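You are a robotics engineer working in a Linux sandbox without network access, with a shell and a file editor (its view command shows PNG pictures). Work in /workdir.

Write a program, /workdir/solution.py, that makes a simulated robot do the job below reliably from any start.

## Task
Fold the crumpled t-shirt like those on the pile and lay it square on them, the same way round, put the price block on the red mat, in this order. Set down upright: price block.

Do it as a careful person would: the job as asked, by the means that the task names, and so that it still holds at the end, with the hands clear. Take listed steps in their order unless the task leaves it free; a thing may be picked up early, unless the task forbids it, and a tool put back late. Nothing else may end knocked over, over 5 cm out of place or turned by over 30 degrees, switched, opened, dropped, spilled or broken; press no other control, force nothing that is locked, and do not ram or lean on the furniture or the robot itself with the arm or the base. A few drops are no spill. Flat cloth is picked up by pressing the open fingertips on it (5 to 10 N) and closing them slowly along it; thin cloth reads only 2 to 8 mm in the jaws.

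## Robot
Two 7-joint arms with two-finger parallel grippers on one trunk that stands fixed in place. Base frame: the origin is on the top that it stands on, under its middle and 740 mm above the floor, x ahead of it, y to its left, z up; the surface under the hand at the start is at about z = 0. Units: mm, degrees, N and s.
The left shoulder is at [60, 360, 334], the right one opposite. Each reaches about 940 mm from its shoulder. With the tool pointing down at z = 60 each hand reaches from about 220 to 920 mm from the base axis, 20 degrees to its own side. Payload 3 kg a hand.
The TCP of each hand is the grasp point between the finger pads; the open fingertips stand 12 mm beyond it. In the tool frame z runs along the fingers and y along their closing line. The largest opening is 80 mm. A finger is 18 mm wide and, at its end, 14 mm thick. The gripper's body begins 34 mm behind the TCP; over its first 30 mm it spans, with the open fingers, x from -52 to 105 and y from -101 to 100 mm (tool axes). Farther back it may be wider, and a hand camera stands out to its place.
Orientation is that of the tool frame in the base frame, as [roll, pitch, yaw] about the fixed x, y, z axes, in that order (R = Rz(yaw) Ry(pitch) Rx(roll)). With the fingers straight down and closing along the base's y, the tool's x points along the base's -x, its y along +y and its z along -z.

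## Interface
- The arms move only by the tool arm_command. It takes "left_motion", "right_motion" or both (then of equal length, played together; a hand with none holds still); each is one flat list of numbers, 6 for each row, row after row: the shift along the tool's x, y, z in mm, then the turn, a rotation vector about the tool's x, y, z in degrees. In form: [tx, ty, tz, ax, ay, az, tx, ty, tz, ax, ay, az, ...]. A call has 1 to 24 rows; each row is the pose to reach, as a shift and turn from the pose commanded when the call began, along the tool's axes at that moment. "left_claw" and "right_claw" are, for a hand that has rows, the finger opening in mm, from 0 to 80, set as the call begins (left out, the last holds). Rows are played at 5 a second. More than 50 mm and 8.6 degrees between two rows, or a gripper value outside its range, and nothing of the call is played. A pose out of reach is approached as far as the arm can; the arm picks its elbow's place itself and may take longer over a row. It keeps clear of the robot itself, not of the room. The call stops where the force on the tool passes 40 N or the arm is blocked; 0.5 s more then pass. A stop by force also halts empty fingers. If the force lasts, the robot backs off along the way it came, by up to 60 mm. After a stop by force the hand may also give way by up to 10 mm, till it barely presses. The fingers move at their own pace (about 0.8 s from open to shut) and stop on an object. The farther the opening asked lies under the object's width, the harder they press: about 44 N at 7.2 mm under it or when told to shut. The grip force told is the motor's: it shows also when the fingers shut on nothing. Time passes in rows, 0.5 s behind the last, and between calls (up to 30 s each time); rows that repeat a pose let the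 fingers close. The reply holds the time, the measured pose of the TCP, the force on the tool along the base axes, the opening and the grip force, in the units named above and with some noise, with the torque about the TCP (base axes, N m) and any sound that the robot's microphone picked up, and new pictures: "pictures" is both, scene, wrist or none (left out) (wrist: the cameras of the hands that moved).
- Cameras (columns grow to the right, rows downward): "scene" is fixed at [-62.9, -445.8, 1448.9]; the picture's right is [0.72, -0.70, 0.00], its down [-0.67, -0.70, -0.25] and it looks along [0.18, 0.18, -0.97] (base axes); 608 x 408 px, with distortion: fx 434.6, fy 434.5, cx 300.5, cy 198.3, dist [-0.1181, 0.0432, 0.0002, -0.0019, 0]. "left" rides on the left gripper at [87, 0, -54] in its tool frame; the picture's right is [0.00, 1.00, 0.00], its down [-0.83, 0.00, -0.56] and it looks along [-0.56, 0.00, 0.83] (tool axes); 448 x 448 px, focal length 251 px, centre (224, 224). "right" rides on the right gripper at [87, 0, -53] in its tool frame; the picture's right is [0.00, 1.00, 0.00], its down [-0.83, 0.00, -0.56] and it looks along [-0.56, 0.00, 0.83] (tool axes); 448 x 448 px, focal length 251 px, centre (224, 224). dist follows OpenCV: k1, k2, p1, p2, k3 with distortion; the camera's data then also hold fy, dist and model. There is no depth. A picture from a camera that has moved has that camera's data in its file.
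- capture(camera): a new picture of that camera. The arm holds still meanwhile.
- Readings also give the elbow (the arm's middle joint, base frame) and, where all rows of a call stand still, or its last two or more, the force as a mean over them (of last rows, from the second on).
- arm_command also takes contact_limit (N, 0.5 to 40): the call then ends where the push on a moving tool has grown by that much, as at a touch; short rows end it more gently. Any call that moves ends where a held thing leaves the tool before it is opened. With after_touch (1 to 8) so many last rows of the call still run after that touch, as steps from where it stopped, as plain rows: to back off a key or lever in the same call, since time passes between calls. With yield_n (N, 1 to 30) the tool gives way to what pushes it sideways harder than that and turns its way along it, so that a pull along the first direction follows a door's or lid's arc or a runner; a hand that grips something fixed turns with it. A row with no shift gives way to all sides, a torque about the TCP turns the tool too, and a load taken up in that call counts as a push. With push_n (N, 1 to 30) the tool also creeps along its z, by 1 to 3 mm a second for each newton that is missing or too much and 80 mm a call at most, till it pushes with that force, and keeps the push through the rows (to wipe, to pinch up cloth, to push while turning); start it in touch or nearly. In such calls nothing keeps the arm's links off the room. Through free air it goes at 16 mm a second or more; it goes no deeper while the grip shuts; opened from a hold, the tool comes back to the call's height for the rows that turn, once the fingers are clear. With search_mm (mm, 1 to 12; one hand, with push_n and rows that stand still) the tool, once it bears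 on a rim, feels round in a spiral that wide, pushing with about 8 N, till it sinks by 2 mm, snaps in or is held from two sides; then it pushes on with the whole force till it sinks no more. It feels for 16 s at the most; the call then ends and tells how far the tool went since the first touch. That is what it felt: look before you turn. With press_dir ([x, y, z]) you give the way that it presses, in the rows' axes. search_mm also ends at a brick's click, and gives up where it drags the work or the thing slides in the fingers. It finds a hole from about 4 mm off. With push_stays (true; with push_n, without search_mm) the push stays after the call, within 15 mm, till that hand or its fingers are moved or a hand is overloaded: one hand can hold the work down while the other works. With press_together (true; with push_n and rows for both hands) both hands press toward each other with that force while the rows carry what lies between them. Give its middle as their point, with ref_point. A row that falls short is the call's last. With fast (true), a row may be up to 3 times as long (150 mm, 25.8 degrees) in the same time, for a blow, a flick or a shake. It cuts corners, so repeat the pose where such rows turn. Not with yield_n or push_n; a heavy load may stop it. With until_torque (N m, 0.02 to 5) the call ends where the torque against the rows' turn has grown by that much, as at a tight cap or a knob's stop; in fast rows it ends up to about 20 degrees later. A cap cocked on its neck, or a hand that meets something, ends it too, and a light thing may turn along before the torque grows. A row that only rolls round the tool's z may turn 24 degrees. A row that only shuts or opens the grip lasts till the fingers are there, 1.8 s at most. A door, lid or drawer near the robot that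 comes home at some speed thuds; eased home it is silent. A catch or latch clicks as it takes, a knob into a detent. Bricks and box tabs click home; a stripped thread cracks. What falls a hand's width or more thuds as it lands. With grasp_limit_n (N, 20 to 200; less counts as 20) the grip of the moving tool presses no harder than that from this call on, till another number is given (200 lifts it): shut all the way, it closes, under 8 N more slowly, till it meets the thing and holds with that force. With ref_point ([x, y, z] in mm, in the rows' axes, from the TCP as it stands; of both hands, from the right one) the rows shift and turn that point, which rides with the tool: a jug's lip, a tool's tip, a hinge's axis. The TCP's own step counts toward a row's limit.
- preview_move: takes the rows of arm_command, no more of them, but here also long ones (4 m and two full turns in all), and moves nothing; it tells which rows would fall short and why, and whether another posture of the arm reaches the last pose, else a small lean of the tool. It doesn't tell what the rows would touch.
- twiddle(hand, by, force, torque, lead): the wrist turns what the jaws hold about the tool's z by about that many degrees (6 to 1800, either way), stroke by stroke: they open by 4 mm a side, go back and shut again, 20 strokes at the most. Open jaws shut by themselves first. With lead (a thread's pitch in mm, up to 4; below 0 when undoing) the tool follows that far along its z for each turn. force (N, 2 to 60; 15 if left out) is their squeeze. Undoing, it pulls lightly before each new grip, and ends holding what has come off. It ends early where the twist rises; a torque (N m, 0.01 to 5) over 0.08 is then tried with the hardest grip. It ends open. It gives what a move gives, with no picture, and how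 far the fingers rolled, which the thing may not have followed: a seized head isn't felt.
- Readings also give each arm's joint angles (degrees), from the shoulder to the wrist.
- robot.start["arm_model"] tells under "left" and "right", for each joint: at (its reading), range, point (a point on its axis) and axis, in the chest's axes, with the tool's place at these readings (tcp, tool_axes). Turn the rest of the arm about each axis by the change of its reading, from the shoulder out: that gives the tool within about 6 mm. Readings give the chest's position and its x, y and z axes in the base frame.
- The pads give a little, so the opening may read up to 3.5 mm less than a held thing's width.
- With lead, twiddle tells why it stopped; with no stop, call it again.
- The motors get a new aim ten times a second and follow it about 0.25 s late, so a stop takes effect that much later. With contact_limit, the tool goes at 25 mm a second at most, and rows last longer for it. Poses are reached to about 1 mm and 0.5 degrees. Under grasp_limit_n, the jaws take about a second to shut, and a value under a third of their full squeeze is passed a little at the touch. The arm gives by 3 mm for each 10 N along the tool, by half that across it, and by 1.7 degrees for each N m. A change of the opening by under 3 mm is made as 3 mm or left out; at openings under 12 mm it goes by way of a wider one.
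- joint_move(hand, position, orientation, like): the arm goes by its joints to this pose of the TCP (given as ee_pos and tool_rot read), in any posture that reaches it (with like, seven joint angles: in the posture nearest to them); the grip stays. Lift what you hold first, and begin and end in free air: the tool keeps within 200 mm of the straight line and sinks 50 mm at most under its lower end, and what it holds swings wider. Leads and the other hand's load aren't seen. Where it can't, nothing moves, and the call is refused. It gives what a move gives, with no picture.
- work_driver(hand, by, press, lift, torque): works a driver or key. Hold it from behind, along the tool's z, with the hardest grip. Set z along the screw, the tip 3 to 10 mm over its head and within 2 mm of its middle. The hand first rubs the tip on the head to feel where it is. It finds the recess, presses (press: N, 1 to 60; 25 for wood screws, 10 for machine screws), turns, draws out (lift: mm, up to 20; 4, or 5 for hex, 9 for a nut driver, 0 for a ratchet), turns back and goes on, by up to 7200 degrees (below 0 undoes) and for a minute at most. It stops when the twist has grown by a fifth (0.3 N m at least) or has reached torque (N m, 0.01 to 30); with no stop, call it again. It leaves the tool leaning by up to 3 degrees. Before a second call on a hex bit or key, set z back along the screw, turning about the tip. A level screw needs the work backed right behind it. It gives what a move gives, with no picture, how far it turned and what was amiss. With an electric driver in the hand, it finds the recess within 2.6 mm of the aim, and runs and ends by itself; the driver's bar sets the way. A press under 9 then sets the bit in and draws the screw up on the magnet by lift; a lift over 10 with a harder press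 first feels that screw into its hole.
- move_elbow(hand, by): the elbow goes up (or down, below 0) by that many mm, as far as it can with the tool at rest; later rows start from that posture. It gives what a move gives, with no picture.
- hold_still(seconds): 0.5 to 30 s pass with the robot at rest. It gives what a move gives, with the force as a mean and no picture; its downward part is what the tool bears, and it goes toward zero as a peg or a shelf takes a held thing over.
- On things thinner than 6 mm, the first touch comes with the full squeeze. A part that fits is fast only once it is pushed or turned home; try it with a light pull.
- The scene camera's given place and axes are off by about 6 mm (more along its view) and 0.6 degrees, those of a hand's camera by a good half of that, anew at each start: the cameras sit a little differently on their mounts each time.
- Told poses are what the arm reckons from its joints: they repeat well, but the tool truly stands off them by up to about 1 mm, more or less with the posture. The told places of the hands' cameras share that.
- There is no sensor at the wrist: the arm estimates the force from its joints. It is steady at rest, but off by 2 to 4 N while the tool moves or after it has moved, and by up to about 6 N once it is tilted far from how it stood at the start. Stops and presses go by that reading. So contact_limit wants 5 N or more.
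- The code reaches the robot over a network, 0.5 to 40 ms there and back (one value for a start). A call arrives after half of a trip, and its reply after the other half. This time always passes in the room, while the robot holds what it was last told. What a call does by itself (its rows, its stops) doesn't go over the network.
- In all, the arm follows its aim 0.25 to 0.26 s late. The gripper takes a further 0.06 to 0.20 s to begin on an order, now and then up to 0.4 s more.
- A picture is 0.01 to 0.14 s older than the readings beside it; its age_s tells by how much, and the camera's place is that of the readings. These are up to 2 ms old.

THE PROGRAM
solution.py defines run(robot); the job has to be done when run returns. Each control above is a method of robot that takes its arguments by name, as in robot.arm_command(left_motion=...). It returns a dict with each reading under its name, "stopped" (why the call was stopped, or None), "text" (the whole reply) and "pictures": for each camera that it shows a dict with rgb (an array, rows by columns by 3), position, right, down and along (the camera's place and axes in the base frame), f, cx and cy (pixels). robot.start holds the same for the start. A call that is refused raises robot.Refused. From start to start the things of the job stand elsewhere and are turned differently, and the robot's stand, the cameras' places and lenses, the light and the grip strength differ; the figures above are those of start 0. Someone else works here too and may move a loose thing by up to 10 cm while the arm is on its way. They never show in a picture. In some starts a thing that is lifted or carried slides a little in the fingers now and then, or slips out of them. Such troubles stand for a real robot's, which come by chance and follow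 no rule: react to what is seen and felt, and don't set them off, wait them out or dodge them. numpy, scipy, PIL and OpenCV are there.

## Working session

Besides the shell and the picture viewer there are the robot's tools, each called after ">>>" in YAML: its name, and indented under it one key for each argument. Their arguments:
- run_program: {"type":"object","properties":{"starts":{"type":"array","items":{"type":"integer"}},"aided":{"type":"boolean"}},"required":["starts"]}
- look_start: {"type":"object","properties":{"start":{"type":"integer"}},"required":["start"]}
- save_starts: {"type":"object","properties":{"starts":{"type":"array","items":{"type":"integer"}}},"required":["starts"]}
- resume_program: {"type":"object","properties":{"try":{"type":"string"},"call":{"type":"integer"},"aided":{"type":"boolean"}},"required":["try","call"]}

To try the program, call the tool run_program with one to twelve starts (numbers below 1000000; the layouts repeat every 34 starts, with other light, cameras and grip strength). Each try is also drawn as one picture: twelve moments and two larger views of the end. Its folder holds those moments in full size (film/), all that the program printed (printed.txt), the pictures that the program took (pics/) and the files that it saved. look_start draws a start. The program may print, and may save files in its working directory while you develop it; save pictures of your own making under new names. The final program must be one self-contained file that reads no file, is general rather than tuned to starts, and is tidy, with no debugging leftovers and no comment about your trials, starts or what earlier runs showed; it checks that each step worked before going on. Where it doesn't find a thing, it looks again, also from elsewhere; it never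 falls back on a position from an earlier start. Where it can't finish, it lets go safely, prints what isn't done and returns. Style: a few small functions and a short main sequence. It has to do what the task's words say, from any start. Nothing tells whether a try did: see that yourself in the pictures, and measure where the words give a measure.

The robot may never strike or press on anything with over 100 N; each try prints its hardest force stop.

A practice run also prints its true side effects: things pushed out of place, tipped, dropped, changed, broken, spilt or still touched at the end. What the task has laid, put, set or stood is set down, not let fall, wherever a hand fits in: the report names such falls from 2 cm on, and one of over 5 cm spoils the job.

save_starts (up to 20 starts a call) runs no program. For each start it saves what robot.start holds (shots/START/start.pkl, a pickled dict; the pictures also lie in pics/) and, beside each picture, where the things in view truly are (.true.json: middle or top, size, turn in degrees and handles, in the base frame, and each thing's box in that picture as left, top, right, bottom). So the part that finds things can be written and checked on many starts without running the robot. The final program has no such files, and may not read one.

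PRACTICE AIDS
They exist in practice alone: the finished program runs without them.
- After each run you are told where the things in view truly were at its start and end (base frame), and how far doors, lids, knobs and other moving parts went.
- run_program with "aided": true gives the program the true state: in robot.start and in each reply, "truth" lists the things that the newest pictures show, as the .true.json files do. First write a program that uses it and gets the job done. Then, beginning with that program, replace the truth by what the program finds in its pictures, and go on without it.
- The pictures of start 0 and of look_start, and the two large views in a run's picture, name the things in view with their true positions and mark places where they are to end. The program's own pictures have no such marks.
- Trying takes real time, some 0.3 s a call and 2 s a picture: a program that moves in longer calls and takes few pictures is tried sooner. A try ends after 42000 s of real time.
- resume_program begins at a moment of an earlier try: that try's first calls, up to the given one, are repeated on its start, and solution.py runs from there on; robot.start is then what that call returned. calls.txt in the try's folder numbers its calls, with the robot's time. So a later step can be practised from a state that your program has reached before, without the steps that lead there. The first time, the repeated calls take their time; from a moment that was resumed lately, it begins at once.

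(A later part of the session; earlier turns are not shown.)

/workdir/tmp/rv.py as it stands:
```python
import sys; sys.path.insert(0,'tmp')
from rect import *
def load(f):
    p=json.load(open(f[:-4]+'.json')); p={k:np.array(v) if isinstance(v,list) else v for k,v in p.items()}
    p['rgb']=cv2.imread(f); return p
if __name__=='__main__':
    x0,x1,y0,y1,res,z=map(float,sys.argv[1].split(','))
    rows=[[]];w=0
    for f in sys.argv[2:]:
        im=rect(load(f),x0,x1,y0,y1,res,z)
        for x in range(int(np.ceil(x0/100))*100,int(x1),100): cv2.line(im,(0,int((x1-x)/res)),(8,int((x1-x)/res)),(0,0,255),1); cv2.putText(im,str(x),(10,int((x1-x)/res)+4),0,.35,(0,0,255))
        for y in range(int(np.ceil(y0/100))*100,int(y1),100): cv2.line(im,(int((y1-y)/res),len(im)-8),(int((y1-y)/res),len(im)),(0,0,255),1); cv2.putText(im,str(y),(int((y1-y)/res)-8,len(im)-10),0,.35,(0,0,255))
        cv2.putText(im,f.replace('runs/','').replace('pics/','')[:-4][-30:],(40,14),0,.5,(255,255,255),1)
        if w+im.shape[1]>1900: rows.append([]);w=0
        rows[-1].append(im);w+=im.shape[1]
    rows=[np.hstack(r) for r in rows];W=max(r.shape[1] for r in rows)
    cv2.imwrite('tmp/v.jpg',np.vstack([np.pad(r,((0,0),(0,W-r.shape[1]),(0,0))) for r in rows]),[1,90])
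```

>>> run_program:
  starts: [19,13,14,0,8,16]
  aided: true

```text
start 19: the program ran to its end; ended at 53 s after 27 calls; force stops 1, the hardest at 106 N; side effects: none; picture: runs/011_start19/film.png
truly, at the start (base frame, mm): yellow t-shirt middle [235.0, -67.0, 28.0], its own corners (two of the hem, then the upper outer ends) [[173.0, -47.0, 2.0], [198.0, -135.0, 2.0], [227.0, -164.0, 1.0], [195.0, 17.0, 1.0]], the middle of its top edge [334.0, -92.0, 2.0], 21% lying open; price block middle [144.0, -635.0, 17.0], turned 40.0 degrees; red mat top [25.0, -575.0, 3.0], turned -90.0 degrees; folded yellow t-shirt middle [349.0, -563.0, 31.0], turned -109.0 degrees; folded yellow t-shirt middle [358.0, -561.0, 10.0], turned -112.0 degrees
truly, at the end (base frame, mm): yellow t-shirt middle [386.0, -7.0, 6.0], its own corners (two of the hem, then the upper outer ends) [[590.0, 159.0, 2.0], [595.0, -159.0, 10.0], [314.0, -178.0, 1.0], [306.0, 172.0, 1.0]], the middle of its top edge [200.0, -11.0, 5.0], 85% lying open; price block middle [144.0, -635.0, 17.0], turned 40.0 degrees; red mat top [25.0, -575.0, 3.0], turned -90.0 degrees; folded yellow t-shirt middle [349.0, -563.0, 31.0], turned -109.0 degrees; folded yellow t-shirt middle [358.0, -561.0, 10.0], turned -112.0 degrees

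start 13: the program ran to its end; ended at 49 s after 27 calls; force stops 1, the hardest at 54 N; side effects: none; picture: runs/011_start13/film.png
truly, at the start (base frame, mm): yellow t-shirt middle [249.0, -111.0, 28.0], its own corners (two of the hem, then the upper outer ends) [[190.0, -83.0, 2.0], [204.0, -174.0, 2.0], [229.0, -206.0, 1.0], [219.0, -23.0, 1.0]], the middle of its top edge [344.0, -148.0, 2.0], 20% lying open; price block middle [45.0, -767.0, 17.0], turned 48.0 degrees; red mat top [25.0, -575.0, 3.0], turned -90.0 degrees
truly, at the end (base frame, mm): yellow t-shirt middle [373.0, -8.0, 6.0], its own corners (two of the hem, then the upper outer ends) [[591.0, 158.0, 8.0], [595.0, -160.0, 12.0], [289.0, -179.0, 1.0], [282.0, 209.0, 4.0]], the middle of its top edge [204.0, -20.0, 4.0], 90% lying open; price block middle [45.0, -767.0, 17.0], turned 48.0 degrees; folded yellow t-shirt middle [333.0, -551.0, 31.0], turned -60.0 degrees; folded yellow t-shirt middle [339.0, -546.0, 10.0], turned -63.0 degrees

start 14: the program ran to its end; ended at 48 s after 25 calls; force stops 0; side effects: none; picture: runs/011_start14/film.png
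truly, at the start (base frame, mm): yellow t-shirt middle [204.0, -81.0, 28.0], its own corners (two of the hem, then the upper outer ends) [[138.0, -74.0, 2.0], [182.0, -155.0, 2.0], [217.0, -176.0, 1.0], [146.0, -7.0, 1.0]], the middle of its top edge [305.0, -83.0, 2.0], 20% lying open; price block middle [116.0, -693.0, 17.0], turned 145.0 degrees; red mat top [25.0, -575.0, 3.0], turned -90.0 degrees; folded yellow t-shirt middle [352.0, -546.0, 31.0], turned -106.0 degrees
truly, at the end (base frame, mm): yellow t-shirt middle [301.0, -21.0, 11.0], its own corners (two of the hem, then the upper outer ends) [[463.0, 22.0, 8.0], [441.0, -78.0, 4.0], [252.0, -258.0, 19.0], [261.0, 189.0, 13.0]], the middle of its top edge [190.0, -28.0, 18.0], 58% lying open; price block middle [116.0, -693.0, 17.0], turned 145.0 degrees; red mat top [25.0, -575.0, 3.0], turned -90.0 degrees; folded yellow t-shirt middle [352.0, -546.0, 31.0], turned -106.0 degrees; folded yellow t-shirt middle [362.0, -545.0, 10.0], turned -109.0 degrees

start 0: the program ran to its end; ended at 46 s after 26 calls; force stops 0; side effects: none; picture: runs/011_start0/film.png
truly, at the start (base frame, mm): yellow t-shirt middle [201.0, -65.0, 28.0], its own corners (two of the hem, then the upper outer ends) [[136.0, -63.0, 2.0], [184.0, -141.0, 2.0], [220.0, -160.0, 1.0], [139.0, 4.0, 1.0]], the middle of its top edge [303.0, -62.0, 2.0], 20% lying open; price block middle [71.0, -716.0, 17.0], turned -60.0 degrees; red mat top [25.0, -575.0, 3.0], turned -90.0 degrees
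truly, at the end (base frame, mm): yellow t-shirt middle [273.0, -21.0, 11.0], its own corners (two of the hem, then the upper outer ends) [[424.0, 117.0, 3.0], [403.0, -144.0, 6.0], [288.0, -244.0, 14.0], [246.0, 197.0, 17.0]], the middle of its top edge [171.0, -35.0, 8.0], 49% lying open; price block middle [71.0, -716.0, 17.0], turned -60.0 degrees; red mat top [25.0, -575.0, 3.0], turned -90.0 degrees; folded yellow t-shirt middle [302.0, -500.0, 31.0], turned -87.0 degrees; folded yellow t-shirt middle [313.0, -494.0, 10.0], turned -90.0 degrees

start 8: the program ran to its end; ended at 47 s after 27 calls; force stops 2, the hardest at 52 N; side effects: none; picture: runs/011_start8/film.png
truly, at the start (base frame, mm): yellow t-shirt middle [238.0, -102.0, 28.0], its own corners (two of the hem, then the upper outer ends) [[173.0, -90.0, 2.0], [210.0, -174.0, 2.0], [243.0, -198.0, 1.0], [186.0, -24.0, 1.0]], the middle of its top edge [339.0, -113.0, 2.0], 20% lying open; price block middle [-21.0, -793.0, 17.0], turned -71.0 degrees; red mat top [25.0, -575.0, 3.0], turned -90.0 degrees; folded yellow t-shirt middle [279.0, -558.0, 31.0], turned -70.0 degrees; folded yellow t-shirt middle [287.0, -549.0, 10.0], turned -72.0 degrees
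truly, at the end (base frame, mm): yellow t-shirt middle [365.0, -37.0, 7.0], its own corners (two of the hem, then the upper outer ends) [[513.0, 158.0, 2.0], [559.0, -154.0, 2.0], [295.0, -258.0, 1.0], [263.0, 161.0, 1.0]], the middle of its top edge [398.0, -44.0, 6.0], 64% lying open; price block middle [-21.0, -793.0, 17.0], turned -71.0 degrees; red mat top [25.0, -575.0, 3.0], turned -90.0 degrees; folded yellow t-shirt middle [279.0, -558.0, 31.0], turned -70.0 degrees; folded yellow t-shirt middle [287.0, -549.0, 10.0], turned -72.0 degrees

start 16: the program ran to its end; ended at 52 s after 27 calls; force stops 0; side effects: none; picture: runs/011_start16/film.png
truly, at the start (base frame, mm): yellow t-shirt middle [181.0, -131.0, 28.0], its own corners (two of the hem, then the upper outer ends) [[116.0, -124.0, 2.0], [158.0, -205.0, 2.0], [192.0, -227.0, 1.0], [124.0, -57.0, 1.0]], the middle of its top edge [282.0, -136.0, 2.0], 20% lying open; price block middle [74.0, -712.0, 17.0], turned -175.0 degrees; red mat top [25.0, -575.0, 3.0], turned -90.0 degrees; folded yellow t-shirt middle [235.0, -560.0, 31.0], turned -92.0 degrees; folded yellow t-shirt middle [245.0, -560.0, 10.0], turned -95.0 degrees
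truly, at the end (base frame, mm): yellow t-shirt middle [338.0, -18.0, 5.0], its own corners (two of the hem, then the upper outer ends) [[520.0, 180.0, 3.0], [568.0, -132.0, 2.0], [258.0, -264.0, 15.0], [267.0, 192.0, 11.0]], the middle of its top edge [164.0, -39.0, 2.0], 86% lying open; price block middle [74.0, -712.0, 17.0], turned -175.0 degrees; folded yellow t-shirt middle [235.0, -560.0, 31.0], turned -92.0 degrees; folded yellow t-shirt middle [245.0, -560.0, 10.0], turned -95.0 degrees
```

```bash
cd /workdir; grep -B1 -A1 -H "SHORT\|stopped" runs/011*/log.txt | cut -c1-250;  python3 tmp/rv.py 100,680,-310,310,1.3,3 $(for s in 19 13 14 0 8 16; do ls runs/011_start$s/pics/*left.png | sed -n '3p;$p'; done)
```

```text
runs/011_start13/log.txt-13 cmd t=26.4 real=1169  l [284 253  22] F[ 2 -3 -1] o2.3 r [ 285 -253   20] F[-1  1  0] o2.7
runs/011_start13/log.txt:14 cmd t=27.5 real=1215 stopped in row 1 (right hand): the force on the tool passed  l [284 252  23] F[-2  0  6] o59.3 r [ 281 -254   23] F[-1  0  1] o49.9
runs/011_start13/log.txt:    SHORT [39.3, 10.5, -10.2, 169.8, 10.4, 15.4, -71.2] [10.4, 10.5, 11.4, 170.1, -11.5, 15.7, -56.9]
runs/011_start13/log.txt-15 cmd t=30.9 real=1235  l [402   0 397] F[ 2 -1 -1] o59.7 r [ 400 -400  330] F[-1 -1  1] o49.9
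--
runs/011_start16/log.txt-     ["right hand out of reach, approached as far as the arm can: row 2 (row 2: the arm would meet the robot's body; short by 31.0 mm and 0.0 degrees)"]
runs/011_start16/log.txt:    SHORT [54.8, -12.1, 9.0, 155.7, -1.1, 42.1, -25.6] [99.5, -46.6, -63.6, 173.6, -58.3, 50.0, 1.9]
runs/011_start16/log.txt-27 shot left [([[520, 180, 3], [568, -132, 2], [258, -264, 15], [267, 192, 11]], [164.0, -39.0, 2.0], 0.86, 31.0)]
--
runs/011_start19/log.txt-17 cmd t=34.7 real=1296  l [558 162 115] F[ 0  0 -1] o60.3 r [ 527 -147  116] F[1 3 0] o60.3
runs/011_start19/log.txt:18 cmd t=36.1 real=1327 stopped in row 3 (left hand): the force on the tool passed i l [556 162  14] F[1 0 2] o36.3 r [ 525 -148   15] F[ 2 -1  0] o36.3
runs/011_start19/log.txt:    SHORT [25.9, 32.9, -3.5, 126.9, 5.8, 21.5, -72.7] [14.7, 30.9, 7.9, 131.6, -13.2, 19.1, -55.7]
runs/011_start19/log.txt-19 cmd t=37.1 real=1371  l [557 163  14] F[0 0 5] o36.6 r [ 526 -147   14] F[0 0 9] o36.6
--
runs/011_start19/log.txt-21 cmd t=43.3 real=1523  l [197 155 447] F[ 2  0 -2] o2.4 r [ 196 -154  443] F[3 1 0] o2.4
runs/011_start19/log.txt:    SHORT [41.8, -59.2, 8.9, 148.0, 7.3, 90.7, -43.3] [26.5, -62.6, 18.1, 148.0, 15.7, 93.0, -53.7]
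runs/011_start19/log.txt-22 shot left [([[198, 160, 435], [196, -155, 438], [208, -179, 83], [201, 171, 101]], [181.0, -6.0, 19.0], 0.16, 443.0)]
--
runs/011_start8/log.txt-13 cmd t=26.0 real=1193  l [284 253  20] F[ 2 -1  0] o2.5 r [ 284 -253   21] F[3 4 4] o2.9
runs/011_start8/log.txt:14 cmd t=27.2 real=1244 stopped in row 1 (left hand): the force on the tool passed i l [283 253  23] F[ 2  1 -1] o56.0 r [ 284 -253   23] F[1 2 9] o59.8
runs/011_start8/log.txt:    SHORT [40.7, 10.4, -11.3, 170.0, 12.5, 15.5, -73.3] [12.0, 10.5, 9.8, 170.2, -11.9, 14.5, -56.4]
runs/011_start8/log.txt-15 cmd t=29.9 real=1302  l [401  -1 400] F[ 1  2 -2] o55.8 r [ 403 -400  328] F[1 0 1] o59.9
--
runs/011_start8/log.txt-17 cmd t=32.2 real=1310  l [374  26 119] F[0 1 0] o55.8 r [ 374 -110  117] F[2 0 1] o59.9
runs/011_start8/log.txt:18 cmd t=33.7 real=1349 stopped in row 3 (right hand): the force on the tool passed  l [374  25  20] F[0 2 5] o35.8 r [ 373 -110   20] F[ 1 -1  8] o35.8
runs/011_start8/log.txt:    SHORT [53.4, 25.5, -6.8, 144.2, -12.1, 7.0, -30.7] [24.3, 22.5, 5.1, 149.9, -56.5, 5.4, -4.9]
runs/011_start8/log.txt-19 cmd t=39.2 real=1531  l [373  25  20] F[0 1 1] o1.6 r [ 373 -109   19] F[0 0 4] o0.0
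--
runs/011_start8/log.txt-     ['right hand out of reach, approached as far as the arm can: row 3 (row 3: joint 1, 5, 6 at its end (1 is at the shoulder); short by 21.0 mm and 1.0 degrees)']
runs/011_start8/log.txt:    SHORT [70.0, -12.5, -6.8, 151.0, -12.2, 48.9, -17.5] [162.3, 13.6, -123.2, 152.4, -163.3, -32.6, 114.7]
runs/011_start8/log.txt-27 shot left [([[513, 158, 2], [559, -154, 2], [295, -258, 1], [263, 161, 1]], [398.0, -44.0, 6.0], 0.64, 31.0)]
```

View /workdir/tmp/v.jpg

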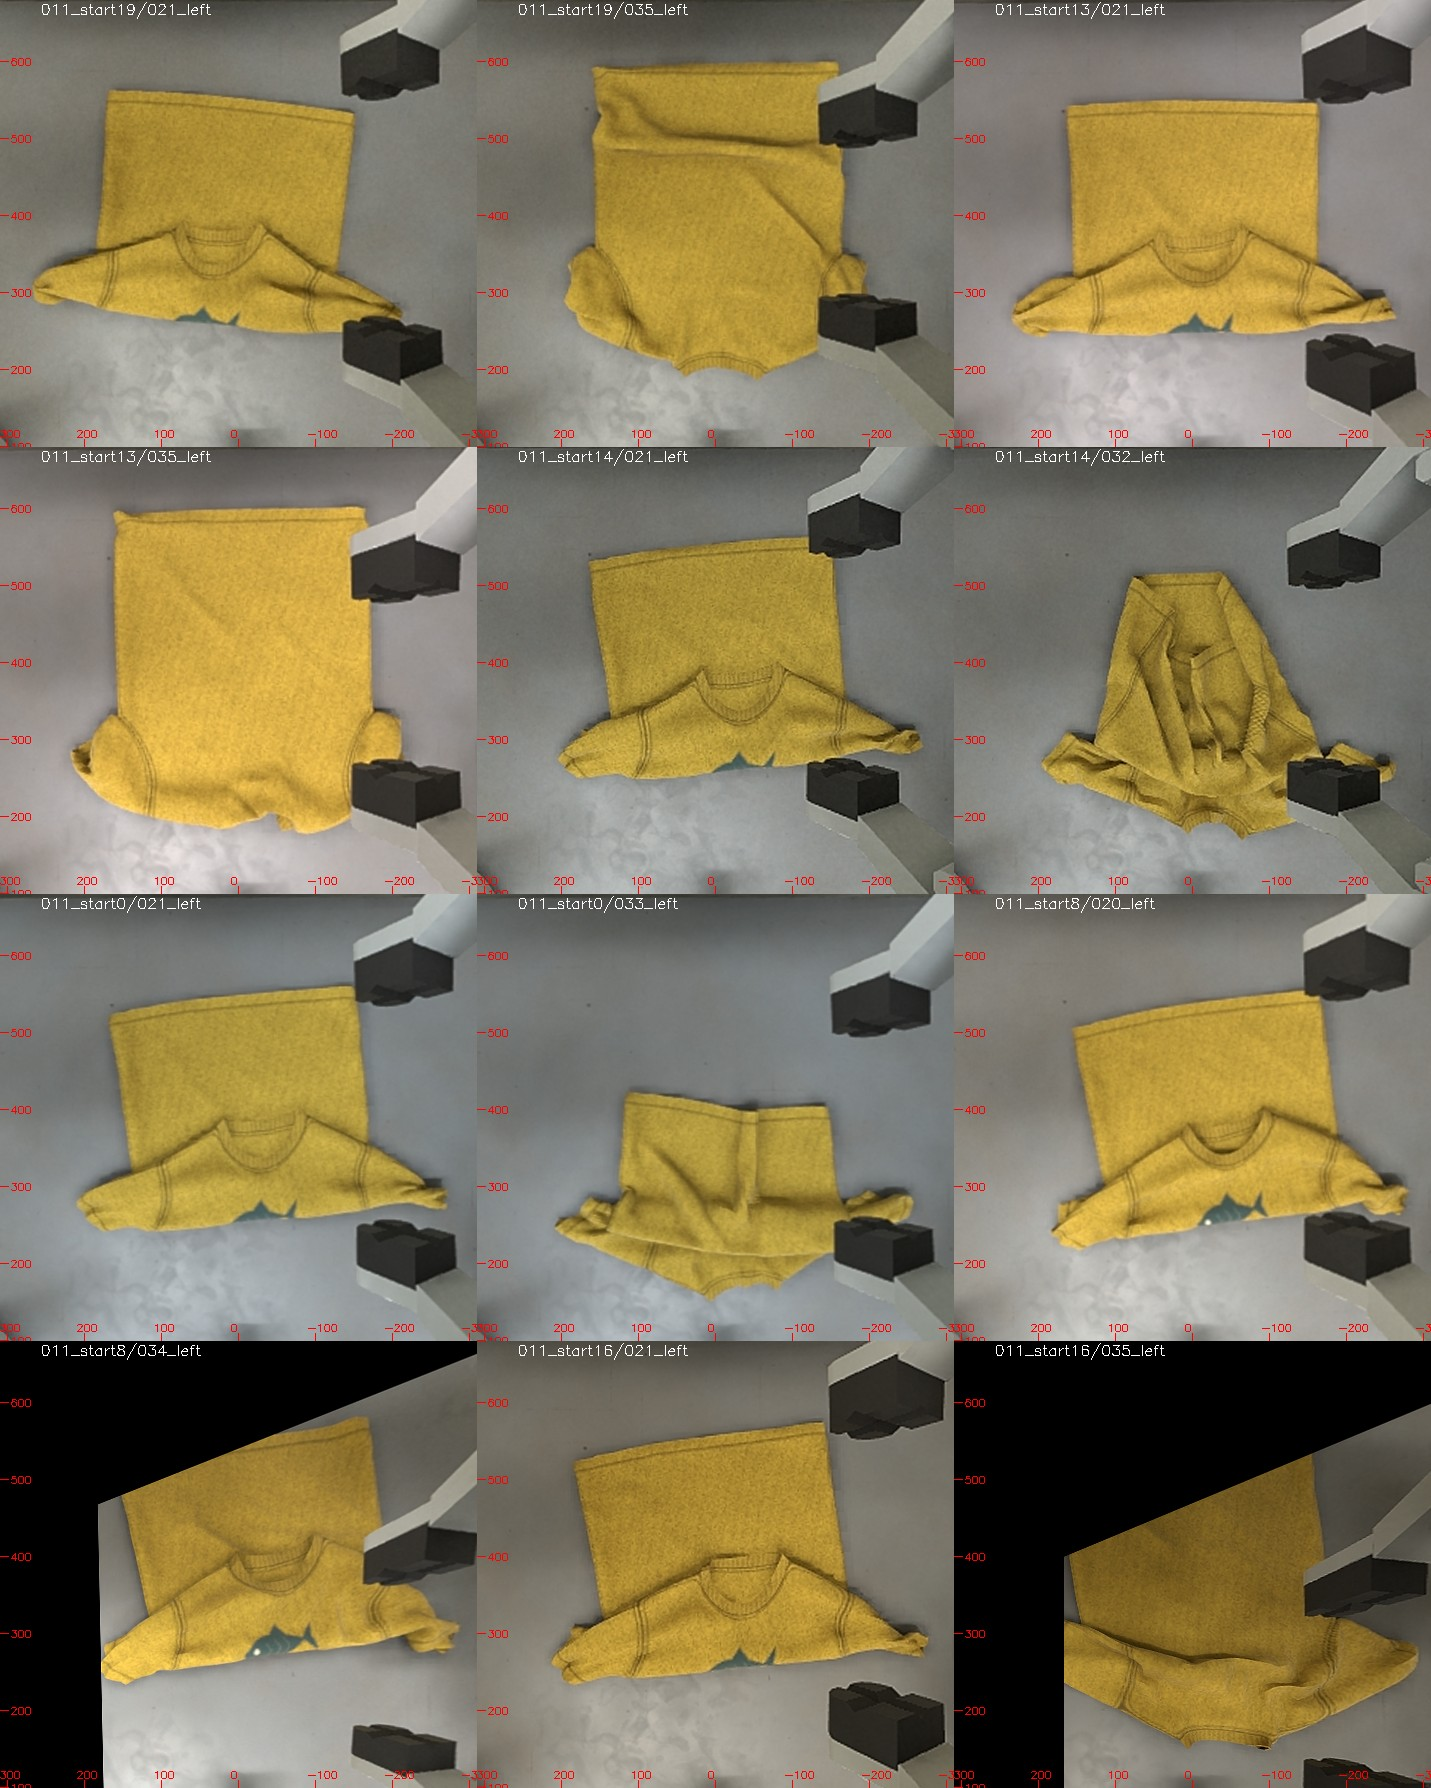

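```bash
cd /workdir; ls; ls dev tmp; wc -l dev/*.py; cat dev/kin.py dev/base0.py
```

```text
dev
pics
runs
shots
solution.py
start0
tmp
dev:
base0.py
e1.py
kin.py
model.py
steps0.py

tmp:
k1.py
m0.jpg
m1.jpg
m2.jpg
m2.py
mont.py
rect.py
rv.py
v.jpg
   76 dev/base0.py
   35 dev/e1.py
   38 dev/kin.py
    1 dev/model.py
   46 dev/steps0.py
  196 total
import numpy as np
from scipy.spatial.transform import Rotation as Rot

class Chain:
    def __init__(s, start, hand):
        m = start['arm_model'][hand]
        o = np.array(start['chest position'], float)
        s.at = np.radians(m['at']); s.lo, s.hi = np.radians(m['range']).T
        s.point = np.array(m['point']) + o
        s.axis = np.array(m['axis']); s.axis /= np.linalg.norm(s.axis, axis=1)[:, None]
        s.tcp = np.array(m['tcp']) + o
        s.tool = Rot.from_matrix(np.array(m['tool_axes']).T).as_matrix()
        s.K = [np.cross(np.eye(3), a) for a in s.axis]
    def fk(s, q):
        R = np.eye(3); t = np.zeros(3); pts = []; axs = []
        for i in range(7):
            pts.append(R @ s.point[i] + t); axs.append(R @ s.axis[i])
            d = q[i] - s.at[i]
            Q = np.eye(3) + np.sin(d) * s.K[i] + (1 - np.cos(d)) * s.K[i] @ s.K[i]
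            t = t + R @ (s.point[i] - Q @ s.point[i]); R = R @ Q
        return R @ s.tcp + t, R @ s.tool, np.array(pts), np.array(axs)
    def ik(s, p, rot, q0=None):
        Rt = rot.as_matrix(); best = None
        d = np.array(p) - s.point[0]; head = np.arctan2(d[1], d[0]) * s.axis[0][2]
        seeds = [q0] if q0 is not None else [np.array([head, 0.2, 0, 1.9, 0, 1.0, a]) for a in (-2.6, -0.8, 1.0)]
        for q in seeds:
            q = np.array(q, float)
            for it in range(60):
                x, R, pts, axs = s.fk(q)
                e = np.r_[(p - x) / 300, Rot.from_matrix(Rt @ R.T).as_rotvec()]
                J = np.vstack([np.cross(axs, x - pts).T / 300, axs.T])
                Ji = J.T @ np.linalg.inv(J @ J.T + 2e-3 * np.eye(6))
                pull = np.zeros(7); pull[2] = -0.3 * q[2] * (it < 45)
                dq = Ji @ e + (np.eye(7) - Ji @ J) @ pull
                q = np.clip(q + dq * min(1, 0.4 / (np.abs(dq).max() + 1e-9)), s.lo + 0.05, s.hi - 0.05)
            err = np.linalg.norm(e) * 300
            if best is None or err < best[0] - 0.5: best = (err, q)
        return best
import time, pickle
import numpy as np, cv2
from scipy.spatial.transform import Rotation as Rot
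LOG = open('log.txt', 'w')
def log(*a): print(*a, file=LOG, flush=True)

def down(yaw, tilt=0.0, toward=0.0):
    """Tool pointing down; the camera looks toward heading yaw; the fingers lean by tilt toward heading `toward`."""
    base = Rot.from_euler('xyz', [180, 0, 180 + yaw], degrees=True)
    a = np.radians(toward)
    return Rot.from_rotvec(np.radians(tilt) * np.array([np.sin(a), -np.cos(a), 0])) * base
def V(*a): return np.array(a, float)

class Rig:
    def __init__(s, robot):
        s.r = robot; s.last = robot.start; s.cmd = {}; s.t0 = time.time(); s.n = 0
        if 'left_ee_pos' not in s.last: s.last = robot.hold_still(seconds=0.5)
        for h in ('left', 'right'): s.cmd[h] = s.pose(h)
        s.chain = {h: Chain(MODEL, h) for h in s.cmd}
    def pose(s, h):
        return np.array(s.last[h + '_ee_pos'], float), Rot.from_euler('xyz', s.last[h + '_tool_rot'], degrees=True)
    def note(s, rep, what=''):
        s.last = rep; s.n += 1
        log(s.n, what, 't=%.1f' % rep['time_s'], 'real=%.0f' % (time.time() - s.t0), (rep.get('stopped') or '')[:60],
              *['%s %s F%s o%s' % (h[0], np.round(rep[h + '_ee_pos']).astype(int), np.round(rep[h + '_contact_force']).astype(int), rep[h + '_opening']) for h in ('left', 'right')])
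        extra = [l for l in rep['text'].split('\n') if not l.startswith(('left_', 'right_', 'chest', 'time_s', 'stopped', 'left joints', 'right joints', 'stops so far'))]
        if extra: log('    ', extra)
        return rep
    def rows(s, h, path):
        p0, r0 = s.cmd[h]
        return [round(float(v), 3) for v in np.ravel([np.r_[r0.inv().apply(p - p0), (r0.inv() * r).as_rotvec(degrees=True)] for p, r in path])]
    def play(s, paths, claws={}, **kw):
        n = len(next(iter(paths.values())))
        for i in range(0, n, 24):
            args = dict(kw)
            for h, path in paths.items():
                args[h + '_motion'] = s.rows(h, path[i:i + 24])
                if h in claws: args[h + '_claw'] = claws[h]
            rep = s.note(s.r.arm_command(**args), 'cmd')
            short = False
            for h, path in paths.items():
                s.cmd[h] = path[i:i + 24][-1]
                off = np.linalg.norm(s.cmd[h][0] - s.pose(h)[0]) > 8
                if rep['stopped'] or 'push_n' in kw or off: s.cmd[h] = s.pose(h)
                short |= off and 'push_n' not in kw
            if rep['stopped'] or short: log('    SHORT', s.last['left_joint angles'], s.last['right_joint angles']); break
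        return rep
    def go(s, goals, step=45, turn=8, claws={}, hold=0, **kw):
        """goals: hand -> list of (pos, rot) waypoints."""
        goals = {h: (g if isinstance(g, list) else [g]) for h, g in goals.items()}
        paths = {h: [] for h in goals}; cur = {h: s.cmd[h] for h in goals}
        for k in range(len(next(iter(goals.values())))):
            nxt = {h: (np.array(g[k][0], float), g[k][1] if g[k][1] is not None else cur[h][1]) for h, g in goals.items()}
            n = max(1, *[int(np.ceil(max(np.linalg.norm(nxt[h][0] - cur[h][0]) / step, np.degrees((cur[h][1].inv() * nxt[h][1]).magnitude()) / turn))) for h in goals])
            for h in goals:
                rv = (cur[h][1].inv() * nxt[h][1]).as_rotvec()
                paths[h] += [(cur[h][0] + (nxt[h][0] - cur[h][0]) * i / n, cur[h][1] * Rot.from_rotvec(rv * i / n)) for i in range(1, n + 1)]
            cur = nxt
        for h in goals: paths[h] += [paths[h][-1]] * hold
        return s.play(paths, claws, **kw)
    def grip(s, claws, **kw):
        return s.go({h: s.cmd[h] for h in claws}, claws=claws, **kw)
    def jump(s, h, p, r, like=None):
        kw = {} if like is None else {'like': [float(v) for v in like]}
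        s.note(s.r.joint_move(hand=h, position=[float(v) for v in p], orientation=[float(v) for v in r.as_euler('xyz', degrees=True)], **kw), 'jump')
        s.cmd[h] = s.pose(h)
    def reach(s, h, p, r):
        e, q = s.chain[h].ik(np.array(p, float), r)
        if e > 1: log('ik', h, round(e, 1), np.degrees(q).round())
        s.jump(h, p, r, np.degrees(q))
    def shot(s, cam):
        rep = s.r.capture(camera=cam); s.n += 1
        t = [t for t in rep.get('truth', []) if t['name'] == 'yellow t-shirt']
        log(s.n, 'shot', cam, [(np.array(k['own_corners']).astype(int).tolist(), k['neck'], k['lies_open'], k['top_z']) for k in t])
        if t: s.shirt = t[0]
        return rep['pictures'][cam]
```

```bash
cd /workdir; cat dev/steps0.py dev/e1.py; cat tmp/rect.py tmp/rv.py tmp/m2.py tmp/mont.py; ls runs 2>/dev/null | head -50
```

```text
H2 = ('left', 'right'); SG = {'left': 1, 'right': -1}
def lean(h, p, yaw):
    d = V(60, SG[h] * 360) - p[:2]; r = np.linalg.norm(d)
    rmin = 300 - 0.15 * max(0, p[2] - 50)
    return down(yaw, max(0, min(35, (rmin - r) / 3.3)), np.degrees(np.arctan2(d[1], d[0])))
def pinch(g, P, R, width=60, press=6, z0=17):
    g.go({h: [(P[h] + [0, 0, 60], R[h]), (P[h] + [0, 0, z0], R[h])] for h in P}, claws={h: width for h in P})
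    if press: g.go({h: (P[h] + [0, 0, z0 - 1.5], R[h]) for h in P}, push_n=press, hold=1)
    g.grip({h: 0 for h in P})
def arc(a, b, z0, z1, lift, n=6):
    return [a + (b - a) * (1 - np.cos(t)) / 2 + V(0, 0, z0 + (z1 - z0) * t / np.pi + lift * np.sin(t)) for t in np.linspace(0, np.pi, n + 1)[1:]]
def park(g, h):
    g.reach(h, V(330, SG[h] * 560, 330), down(-SG[h] * 30))
def view(g, h, at, z=400):
    g.go({h: (V(at[0], at[1] + SG[h] * 10, z), down(-SG[h] * 90, 21, SG[h] * 90))})
    return g.shot(h)
def view2(g, x=400, z=400):
    g.go({'left': (V(x, 0, z), down(-90, 30, 90)), 'right': (V(400, -400, 330), down(90))})
    return g.shot('left')
def open_by_sleeves(g, robot):
    t = [t for t in robot.start['truth'] if t['name'] == 'yellow t-shirt'][0]
    c = V(*t['centre'][:2], 0)
    h = 'left' if c[1] < 0 else 'right'; sg = SG[h]
    o = 'right' if h == 'left' else 'left'
    g.reach(o, [380, -sg * 380, 250], down(sg * 90))
    g.reach(h, c + [0, 0, 150], down(-sg * 90))
    g.go({h: (c + [0, 0, 30], None)})
    g.grip({h: 0})
    g.go({h: [(c + [0, 0, 36], None), (V(400, 0, 36), None)]}, step=45)
    g.go({h: [g.cmd[h], g.cmd[h], (V(400, 0, 130), None), (V(400, sg * 100, 130), None)]}, claws={h: 80})
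    g.shot(h); t = g.shirt
    z = lambda p: complex(p[0], p[1])
    a, b = z(t['own_corners'][2]), z(t['own_corners'][3])
    A, B = complex(137, -206), complex(145, -22)
    T = lambda w: a + (w - A) * (b - a) / (B - A)
    pts = sorted([T(complex(120, -8)), T(complex(128, -212))], key=lambda w: -w.imag)
    yaw = np.degrees(np.angle(pts[1] - pts[0]))
    P = {'left': V(pts[0].real, pts[0].imag, 0), 'right': V(pts[1].real, pts[1].imag, 0)}
    R = {'left': down(yaw), 'right': down(yaw + 180)}
    g.go({h: (P[h] + [0, 0, 120], R[h]) for h in P}, claws={h: 60 for h in P})
    pinch(g, P, R)
    g.go({h: [(P[h] + [0, 0, 150], None), (V(480, SG[h] * 200, 420), down(-SG[h] * 90)), (V(575, SG[h] * 253, 330), None)] for h in H2}, hold=2)
def lay(g, w, way, **kw):
    g.go({h: [(V(x, SG[h] * w, z), lean(h, V(x, SG[h] * w, z), -SG[h] * 90)) for x, z in way] for h in H2}, **kw)
def release(g, out=15, width=60, hands=H2):
    g.go({h: [g.cmd[h]] * 3 + [(g.cmd[h][0] + [0, SG[h] * out, 10], None), (g.cmd[h][0] + [0, SG[h] * out, 110], None)] for h in hands}, claws={h: width for h in hands})
def run(robot):
    g = Rig(robot)
    k = {235: 0, 249: 1, 204: 2, 201: 3, 238: 4, 181: 5}[int([t for t in robot.start['truth'] if t['name'] == 'yellow t-shirt'][0]['centre'][0])]
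    open_by_sleeves(g, robot)
    lay(g, 253, [(560, 305), (520, 265), (340, 60), (285, 22)])
    release(g)
    view2(g)
    R = {h: down(-SG[h] * 90) for h in H2}
    neck = V(*g.shirt['neck'][:2], 0)
    if k < 2:
        hem = sorted([V(*c[:2], 0) for c in g.shirt['own_corners'][:2]], key=lambda p: -p[1])
        u = (hem[0] - hem[1]) / np.linalg.norm(hem[0] - hem[1]); n = V(-u[1], u[0], 0)
        G = {'left': hem[0] - u * 6 + n * 3, 'right': hem[1] + u * 6 + n * 3}
        g.go({h: (G[h] + [0, 0, 120], R[h]) for h in H2})
        pinch(g, G, R, 36)
        w = np.linalg.norm(G['left'] - G['right']) / 2 + 2
        lay(g, w, [(480, 170), (300, 440), (200, 450)], hold=3)
        g.shot('left'); g.shot('right')
        if k == 0: lay(g, w, [(225, 420), (270, 375), (520, 70), (580, 22)], step=35)
        else: lay(g, w, [(300, 360), (520, 90), (580, 25)], step=110, fast=True)
        release(g, 5, 40)
    else:
        if k in (2, 3):
            G = {'left': neck + [-30, 0, 0]}; R = {'left': R['left']}; width = 50
        else:
            G = {h: neck + [[-8, -28][k - 4], SG[h] * 68, 0] for h in H2}; width = 36
            if k == 4: R = {h: down(-SG[h] * 90, 6, 0) for h in H2}
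        g.go({h: (G[h] + [0, 0, 120], R[h]) for h in G})
        pinch(g, G, R, width, press=[0, 5, 0, 0][k - 2], z0=[18.5, 18, 19.5, 17.5][k - 2])
        for h in G: g.shot(h)
        d = G['left'][0] - 280
        g.go({h: [(p, None) for p in arc(G[h], G[h] - [2 * d - 10, 0, 0], 18, 22, d * 0.75)] for h in G})
        for h in G: g.shot(h)
        release(g, 0, 50, list(G))
    view2(g, 380)
import pickle,json,cv2,numpy as np
def project(p,P):
    d=P-p['position']
    z=d@p['along']; x=d@p['right']/z; y=d@p['down']/z
    if 'dist' in p:
        k1,k2,p1,p2,k3=p['dist']; r=x*x+y*y; s=1+k1*r+k2*r*r+k3*r**3
        x,y=x*s+2*p1*x*y+p2*(r+2*x*x),y*s+p1*(r+2*y*y)+2*p2*x*y
    u=p['f']*x+p['cx']; v=p.get('fy',p['f'])*y+p['cy']
    u=np.where(z>0,u,-1e4)
    return u,v
def rect(p,x0,x1,y0,y1,res,z=0):
    xs=np.arange(x1,x0,-res); ys=np.arange(y1,y0,-res)
    X,Y=np.meshgrid(xs,ys,indexing='ij')
    u,v=project(p,np.stack([X,Y,np.full_like(X,z,dtype=float)],-1).astype(float))
    return cv2.remap(p['rgb'],u.astype(np.float32),v.astype(np.float32),cv2.INTER_CUBIC)
if __name__=='__main__':
  for b in range(2):
    ims=[]
    for i in range(b*18,b*18+18):
        if i<34:
            p=pickle.load(open(f'shots/{i}/start.pkl','rb'))['pictures']['scene']
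            im=rect(p,-300,800,-1100,1100,3.6)[:,:,::-1].copy()
            for x in range(-200,800,200): cv2.line(im,(0,int((800-x)/3.6)),(20,int((800-x)/3.6)),(0,255,255),1); cv2.putText(im,str(x),(20,int((800-x)/3.6)),0,.35,(0,255,255))
            for y in range(-1000,1100,200): cv2.line(im,(int((1100-y)/3.6),0),(int((1100-y)/3.6),10),(0,255,255),1)
            cv2.putText(im,str(i),(60,40),0,1,(0,0,255),2)
        else: im=np.zeros_like(im)
        ims.append(im)
    cv2.imwrite(f'tmp/m{b}.jpg',np.vstack([np.hstack(ims[r*3:r*3+3]) for r in range(6)]))
import sys; sys.path.insert(0,'tmp')
from rect import *
def load(f):
    p=json.load(open(f[:-4]+'.json')); p={k:np.array(v) if isinstance(v,list) else v for k,v in p.items()}
    p['rgb']=cv2.imread(f); return p
if __name__=='__main__':
    x0,x1,y0,y1,res,z=map(float,sys.argv[1].split(','))
    rows=[[]];w=0
    for f in sys.argv[2:]:
        im=rect(load(f),x0,x1,y0,y1,res,z)
        for x in range(int(np.ceil(x0/100))*100,int(x1),100): cv2.line(im,(0,int((x1-x)/res)),(8,int((x1-x)/res)),(0,0,255),1); cv2.putText(im,str(x),(10,int((x1-x)/res)+4),0,.35,(0,0,255))
        for y in range(int(np.ceil(y0/100))*100,int(y1),100): cv2.line(im,(int((y1-y)/res),len(im)-8),(int((y1-y)/res),len(im)),(0,0,255),1); cv2.putText(im,str(y),(int((y1-y)/res)-8,len(im)-10),0,.35,(0,0,255))
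        cv2.putText(im,f.replace('runs/','').replace('pics/','')[:-4][-30:],(40,14),0,.5,(255,255,255),1)
        if w+im.shape[1]>1900: rows.append([]);w=0
        rows[-1].append(im);w+=im.shape[1]
    rows=[np.hstack(r) for r in rows];W=max(r.shape[1] for r in rows)
    cv2.imwrite('tmp/v.jpg',np.vstack([np.pad(r,((0,0),(0,W-r.shape[1]),(0,0))) for r in rows]),[1,90])
import sys,glob,cv2,numpy as np,os
H=int(sys.argv[1]); rows=[[]];w=0
for f in sys.argv[2:]:
    im=cv2.imread(f); im=cv2.resize(im,None,fx=H/im.shape[0],fy=H/im.shape[0],interpolation=cv2.INTER_CUBIC if H>im.shape[0] else cv2.INTER_AREA)
    cv2.putText(im,f.replace('runs/','').replace('pics/','')[:-4][-30:],(3,16),0,.5,(0,0,255),1)
    if w+im.shape[1]>1800: rows.append([]);w=0
    rows[-1].append(im);w+=im.shape[1]
rows=[np.hstack(r) for r in rows];W=max(r.shape[1] for r in rows)
cv2.imwrite('tmp/v.jpg',np.vstack([np.pad(r,((0,0),(0,W-r.shape[1]),(0,0))) for r in rows]),[1,90])
import sys,glob,cv2,numpy as np,os
run=sorted(glob.glob('runs/%s*'%sys.argv[1]))[-1] if not os.path.isdir(sys.argv[1]) else sys.argv[1]
fs=[f for f in sorted(glob.glob(run+'/pics/*.png')) if not os.path.basename(f).startswith('000')]
H=int(sys.argv[2]) if len(sys.argv)>2 else 448
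if len(sys.argv)>3: fs=eval('fs['+sys.argv[3]+']')
rows=[[]];w=0
for f in fs:
    im=cv2.imread(f); im=cv2.resize(im,None,fx=H/im.shape[0],fy=H/im.shape[0],interpolation=cv2.INTER_CUBIC if H>im.shape[0] else cv2.INTER_AREA)
    cv2.putText(im,os.path.basename(f)[:-4],(3,16),0,.55,(0,0,255),2)
    if w+im.shape[1]>1800: rows.append([]);w=0
    rows[-1].append(im);w+=im.shape[1]
rows=[np.hstack(r) for r in rows];W=max(r.shape[1] for r in rows)
cv2.imwrite('tmp/v.jpg',np.vstack([np.pad(r,((0,0),(0,W-r.shape[1]),(0,0))) for r in rows]),[1,90])
print(run,len(fs))
002_start1
004_start3
005_start3
006_start17
006_start21
006_start32
006_start33
007_start0
007_start13
007_start14
007_start16
007_start19
007_start8
008_start13
008_start14
008_start19
009_start14
010_start14
011_start0
011_start13
011_start14
011_start16
011_start19
011_start8
```

```bash
cd /workdir; ls runs/011_start16 runs/011_start16/pics runs/011_start16/film shots/0 shots/0/pics; cat shots/0/pics/*scene*.true.json; python tmp/m2.py 448 start0/pics/000_scene.png runs/011_start16/pics/0[1-9]*.png runs/011_start16/pics/00[1-9]*.png
```

```text
runs/011_start16:
calls.txt
film
film.png
log.txt
pics
printed.txt
solution.py

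runs/011_start16/film:
00_0s.png
01_5s.png
02_11s.png
03_11s.png
04_17s.png
05_24s.png
06_30s.png
07_36s.png
08_41s.png
09_41s.png
10_50s.png
11_52s.png

runs/011_start16/pics:
000_left.json
000_left.png
000_right.json
000_right.png
000_scene.json
000_scene.png
009_left.json
009_left.png
021_left.json
021_left.png
026_left.json
026_left.png
027_right.json
027_right.png
030_left.json
030_left.png
031_right.json
031_right.png
035_left.json
035_left.png

shots/0:
pics
start.pkl

shots/0/pics:
000_left.json
000_left.png
000_left.true.json
000_right.json
000_right.png
000_right.true.json
000_scene.json
000_scene.png
000_scene.true.json
{"time_s": 0.0, "things": [{"name": "yellow t-shirt", "centre": [201.0, -65.0, 28.0], "corners": [[94.0, -11.0, 13.0], [213.0, -177.0, 11.0], [326.0, -85.0, 7.0], [182.0, 32.0, 38.0]], "top_z": 73.0, "own_corners": [[136.0, -63.0, 2.0], [184.0, -141.0, 2.0], [220.0, -160.0, 1.0], [139.0, 4.0, 1.0]], "lies_open": 0.2, "neck": [303.0, -62.0, 2.0], "box": [242, 148, 305, 194]}, {"name": "price block", "centre": [71.0, -716.0, 17.0], "size": [60.0, 30.0, 34.0], "yaw": -60.0, "tilt": 0, "foot_top_z": [0.0, 34.0], "box": [377, 330, 399, 346]}, {"name": "red mat", "top": [25.0, -575.0, 3.0], "size": [110.0, 75.0], "yaw": -90.0}]}
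```

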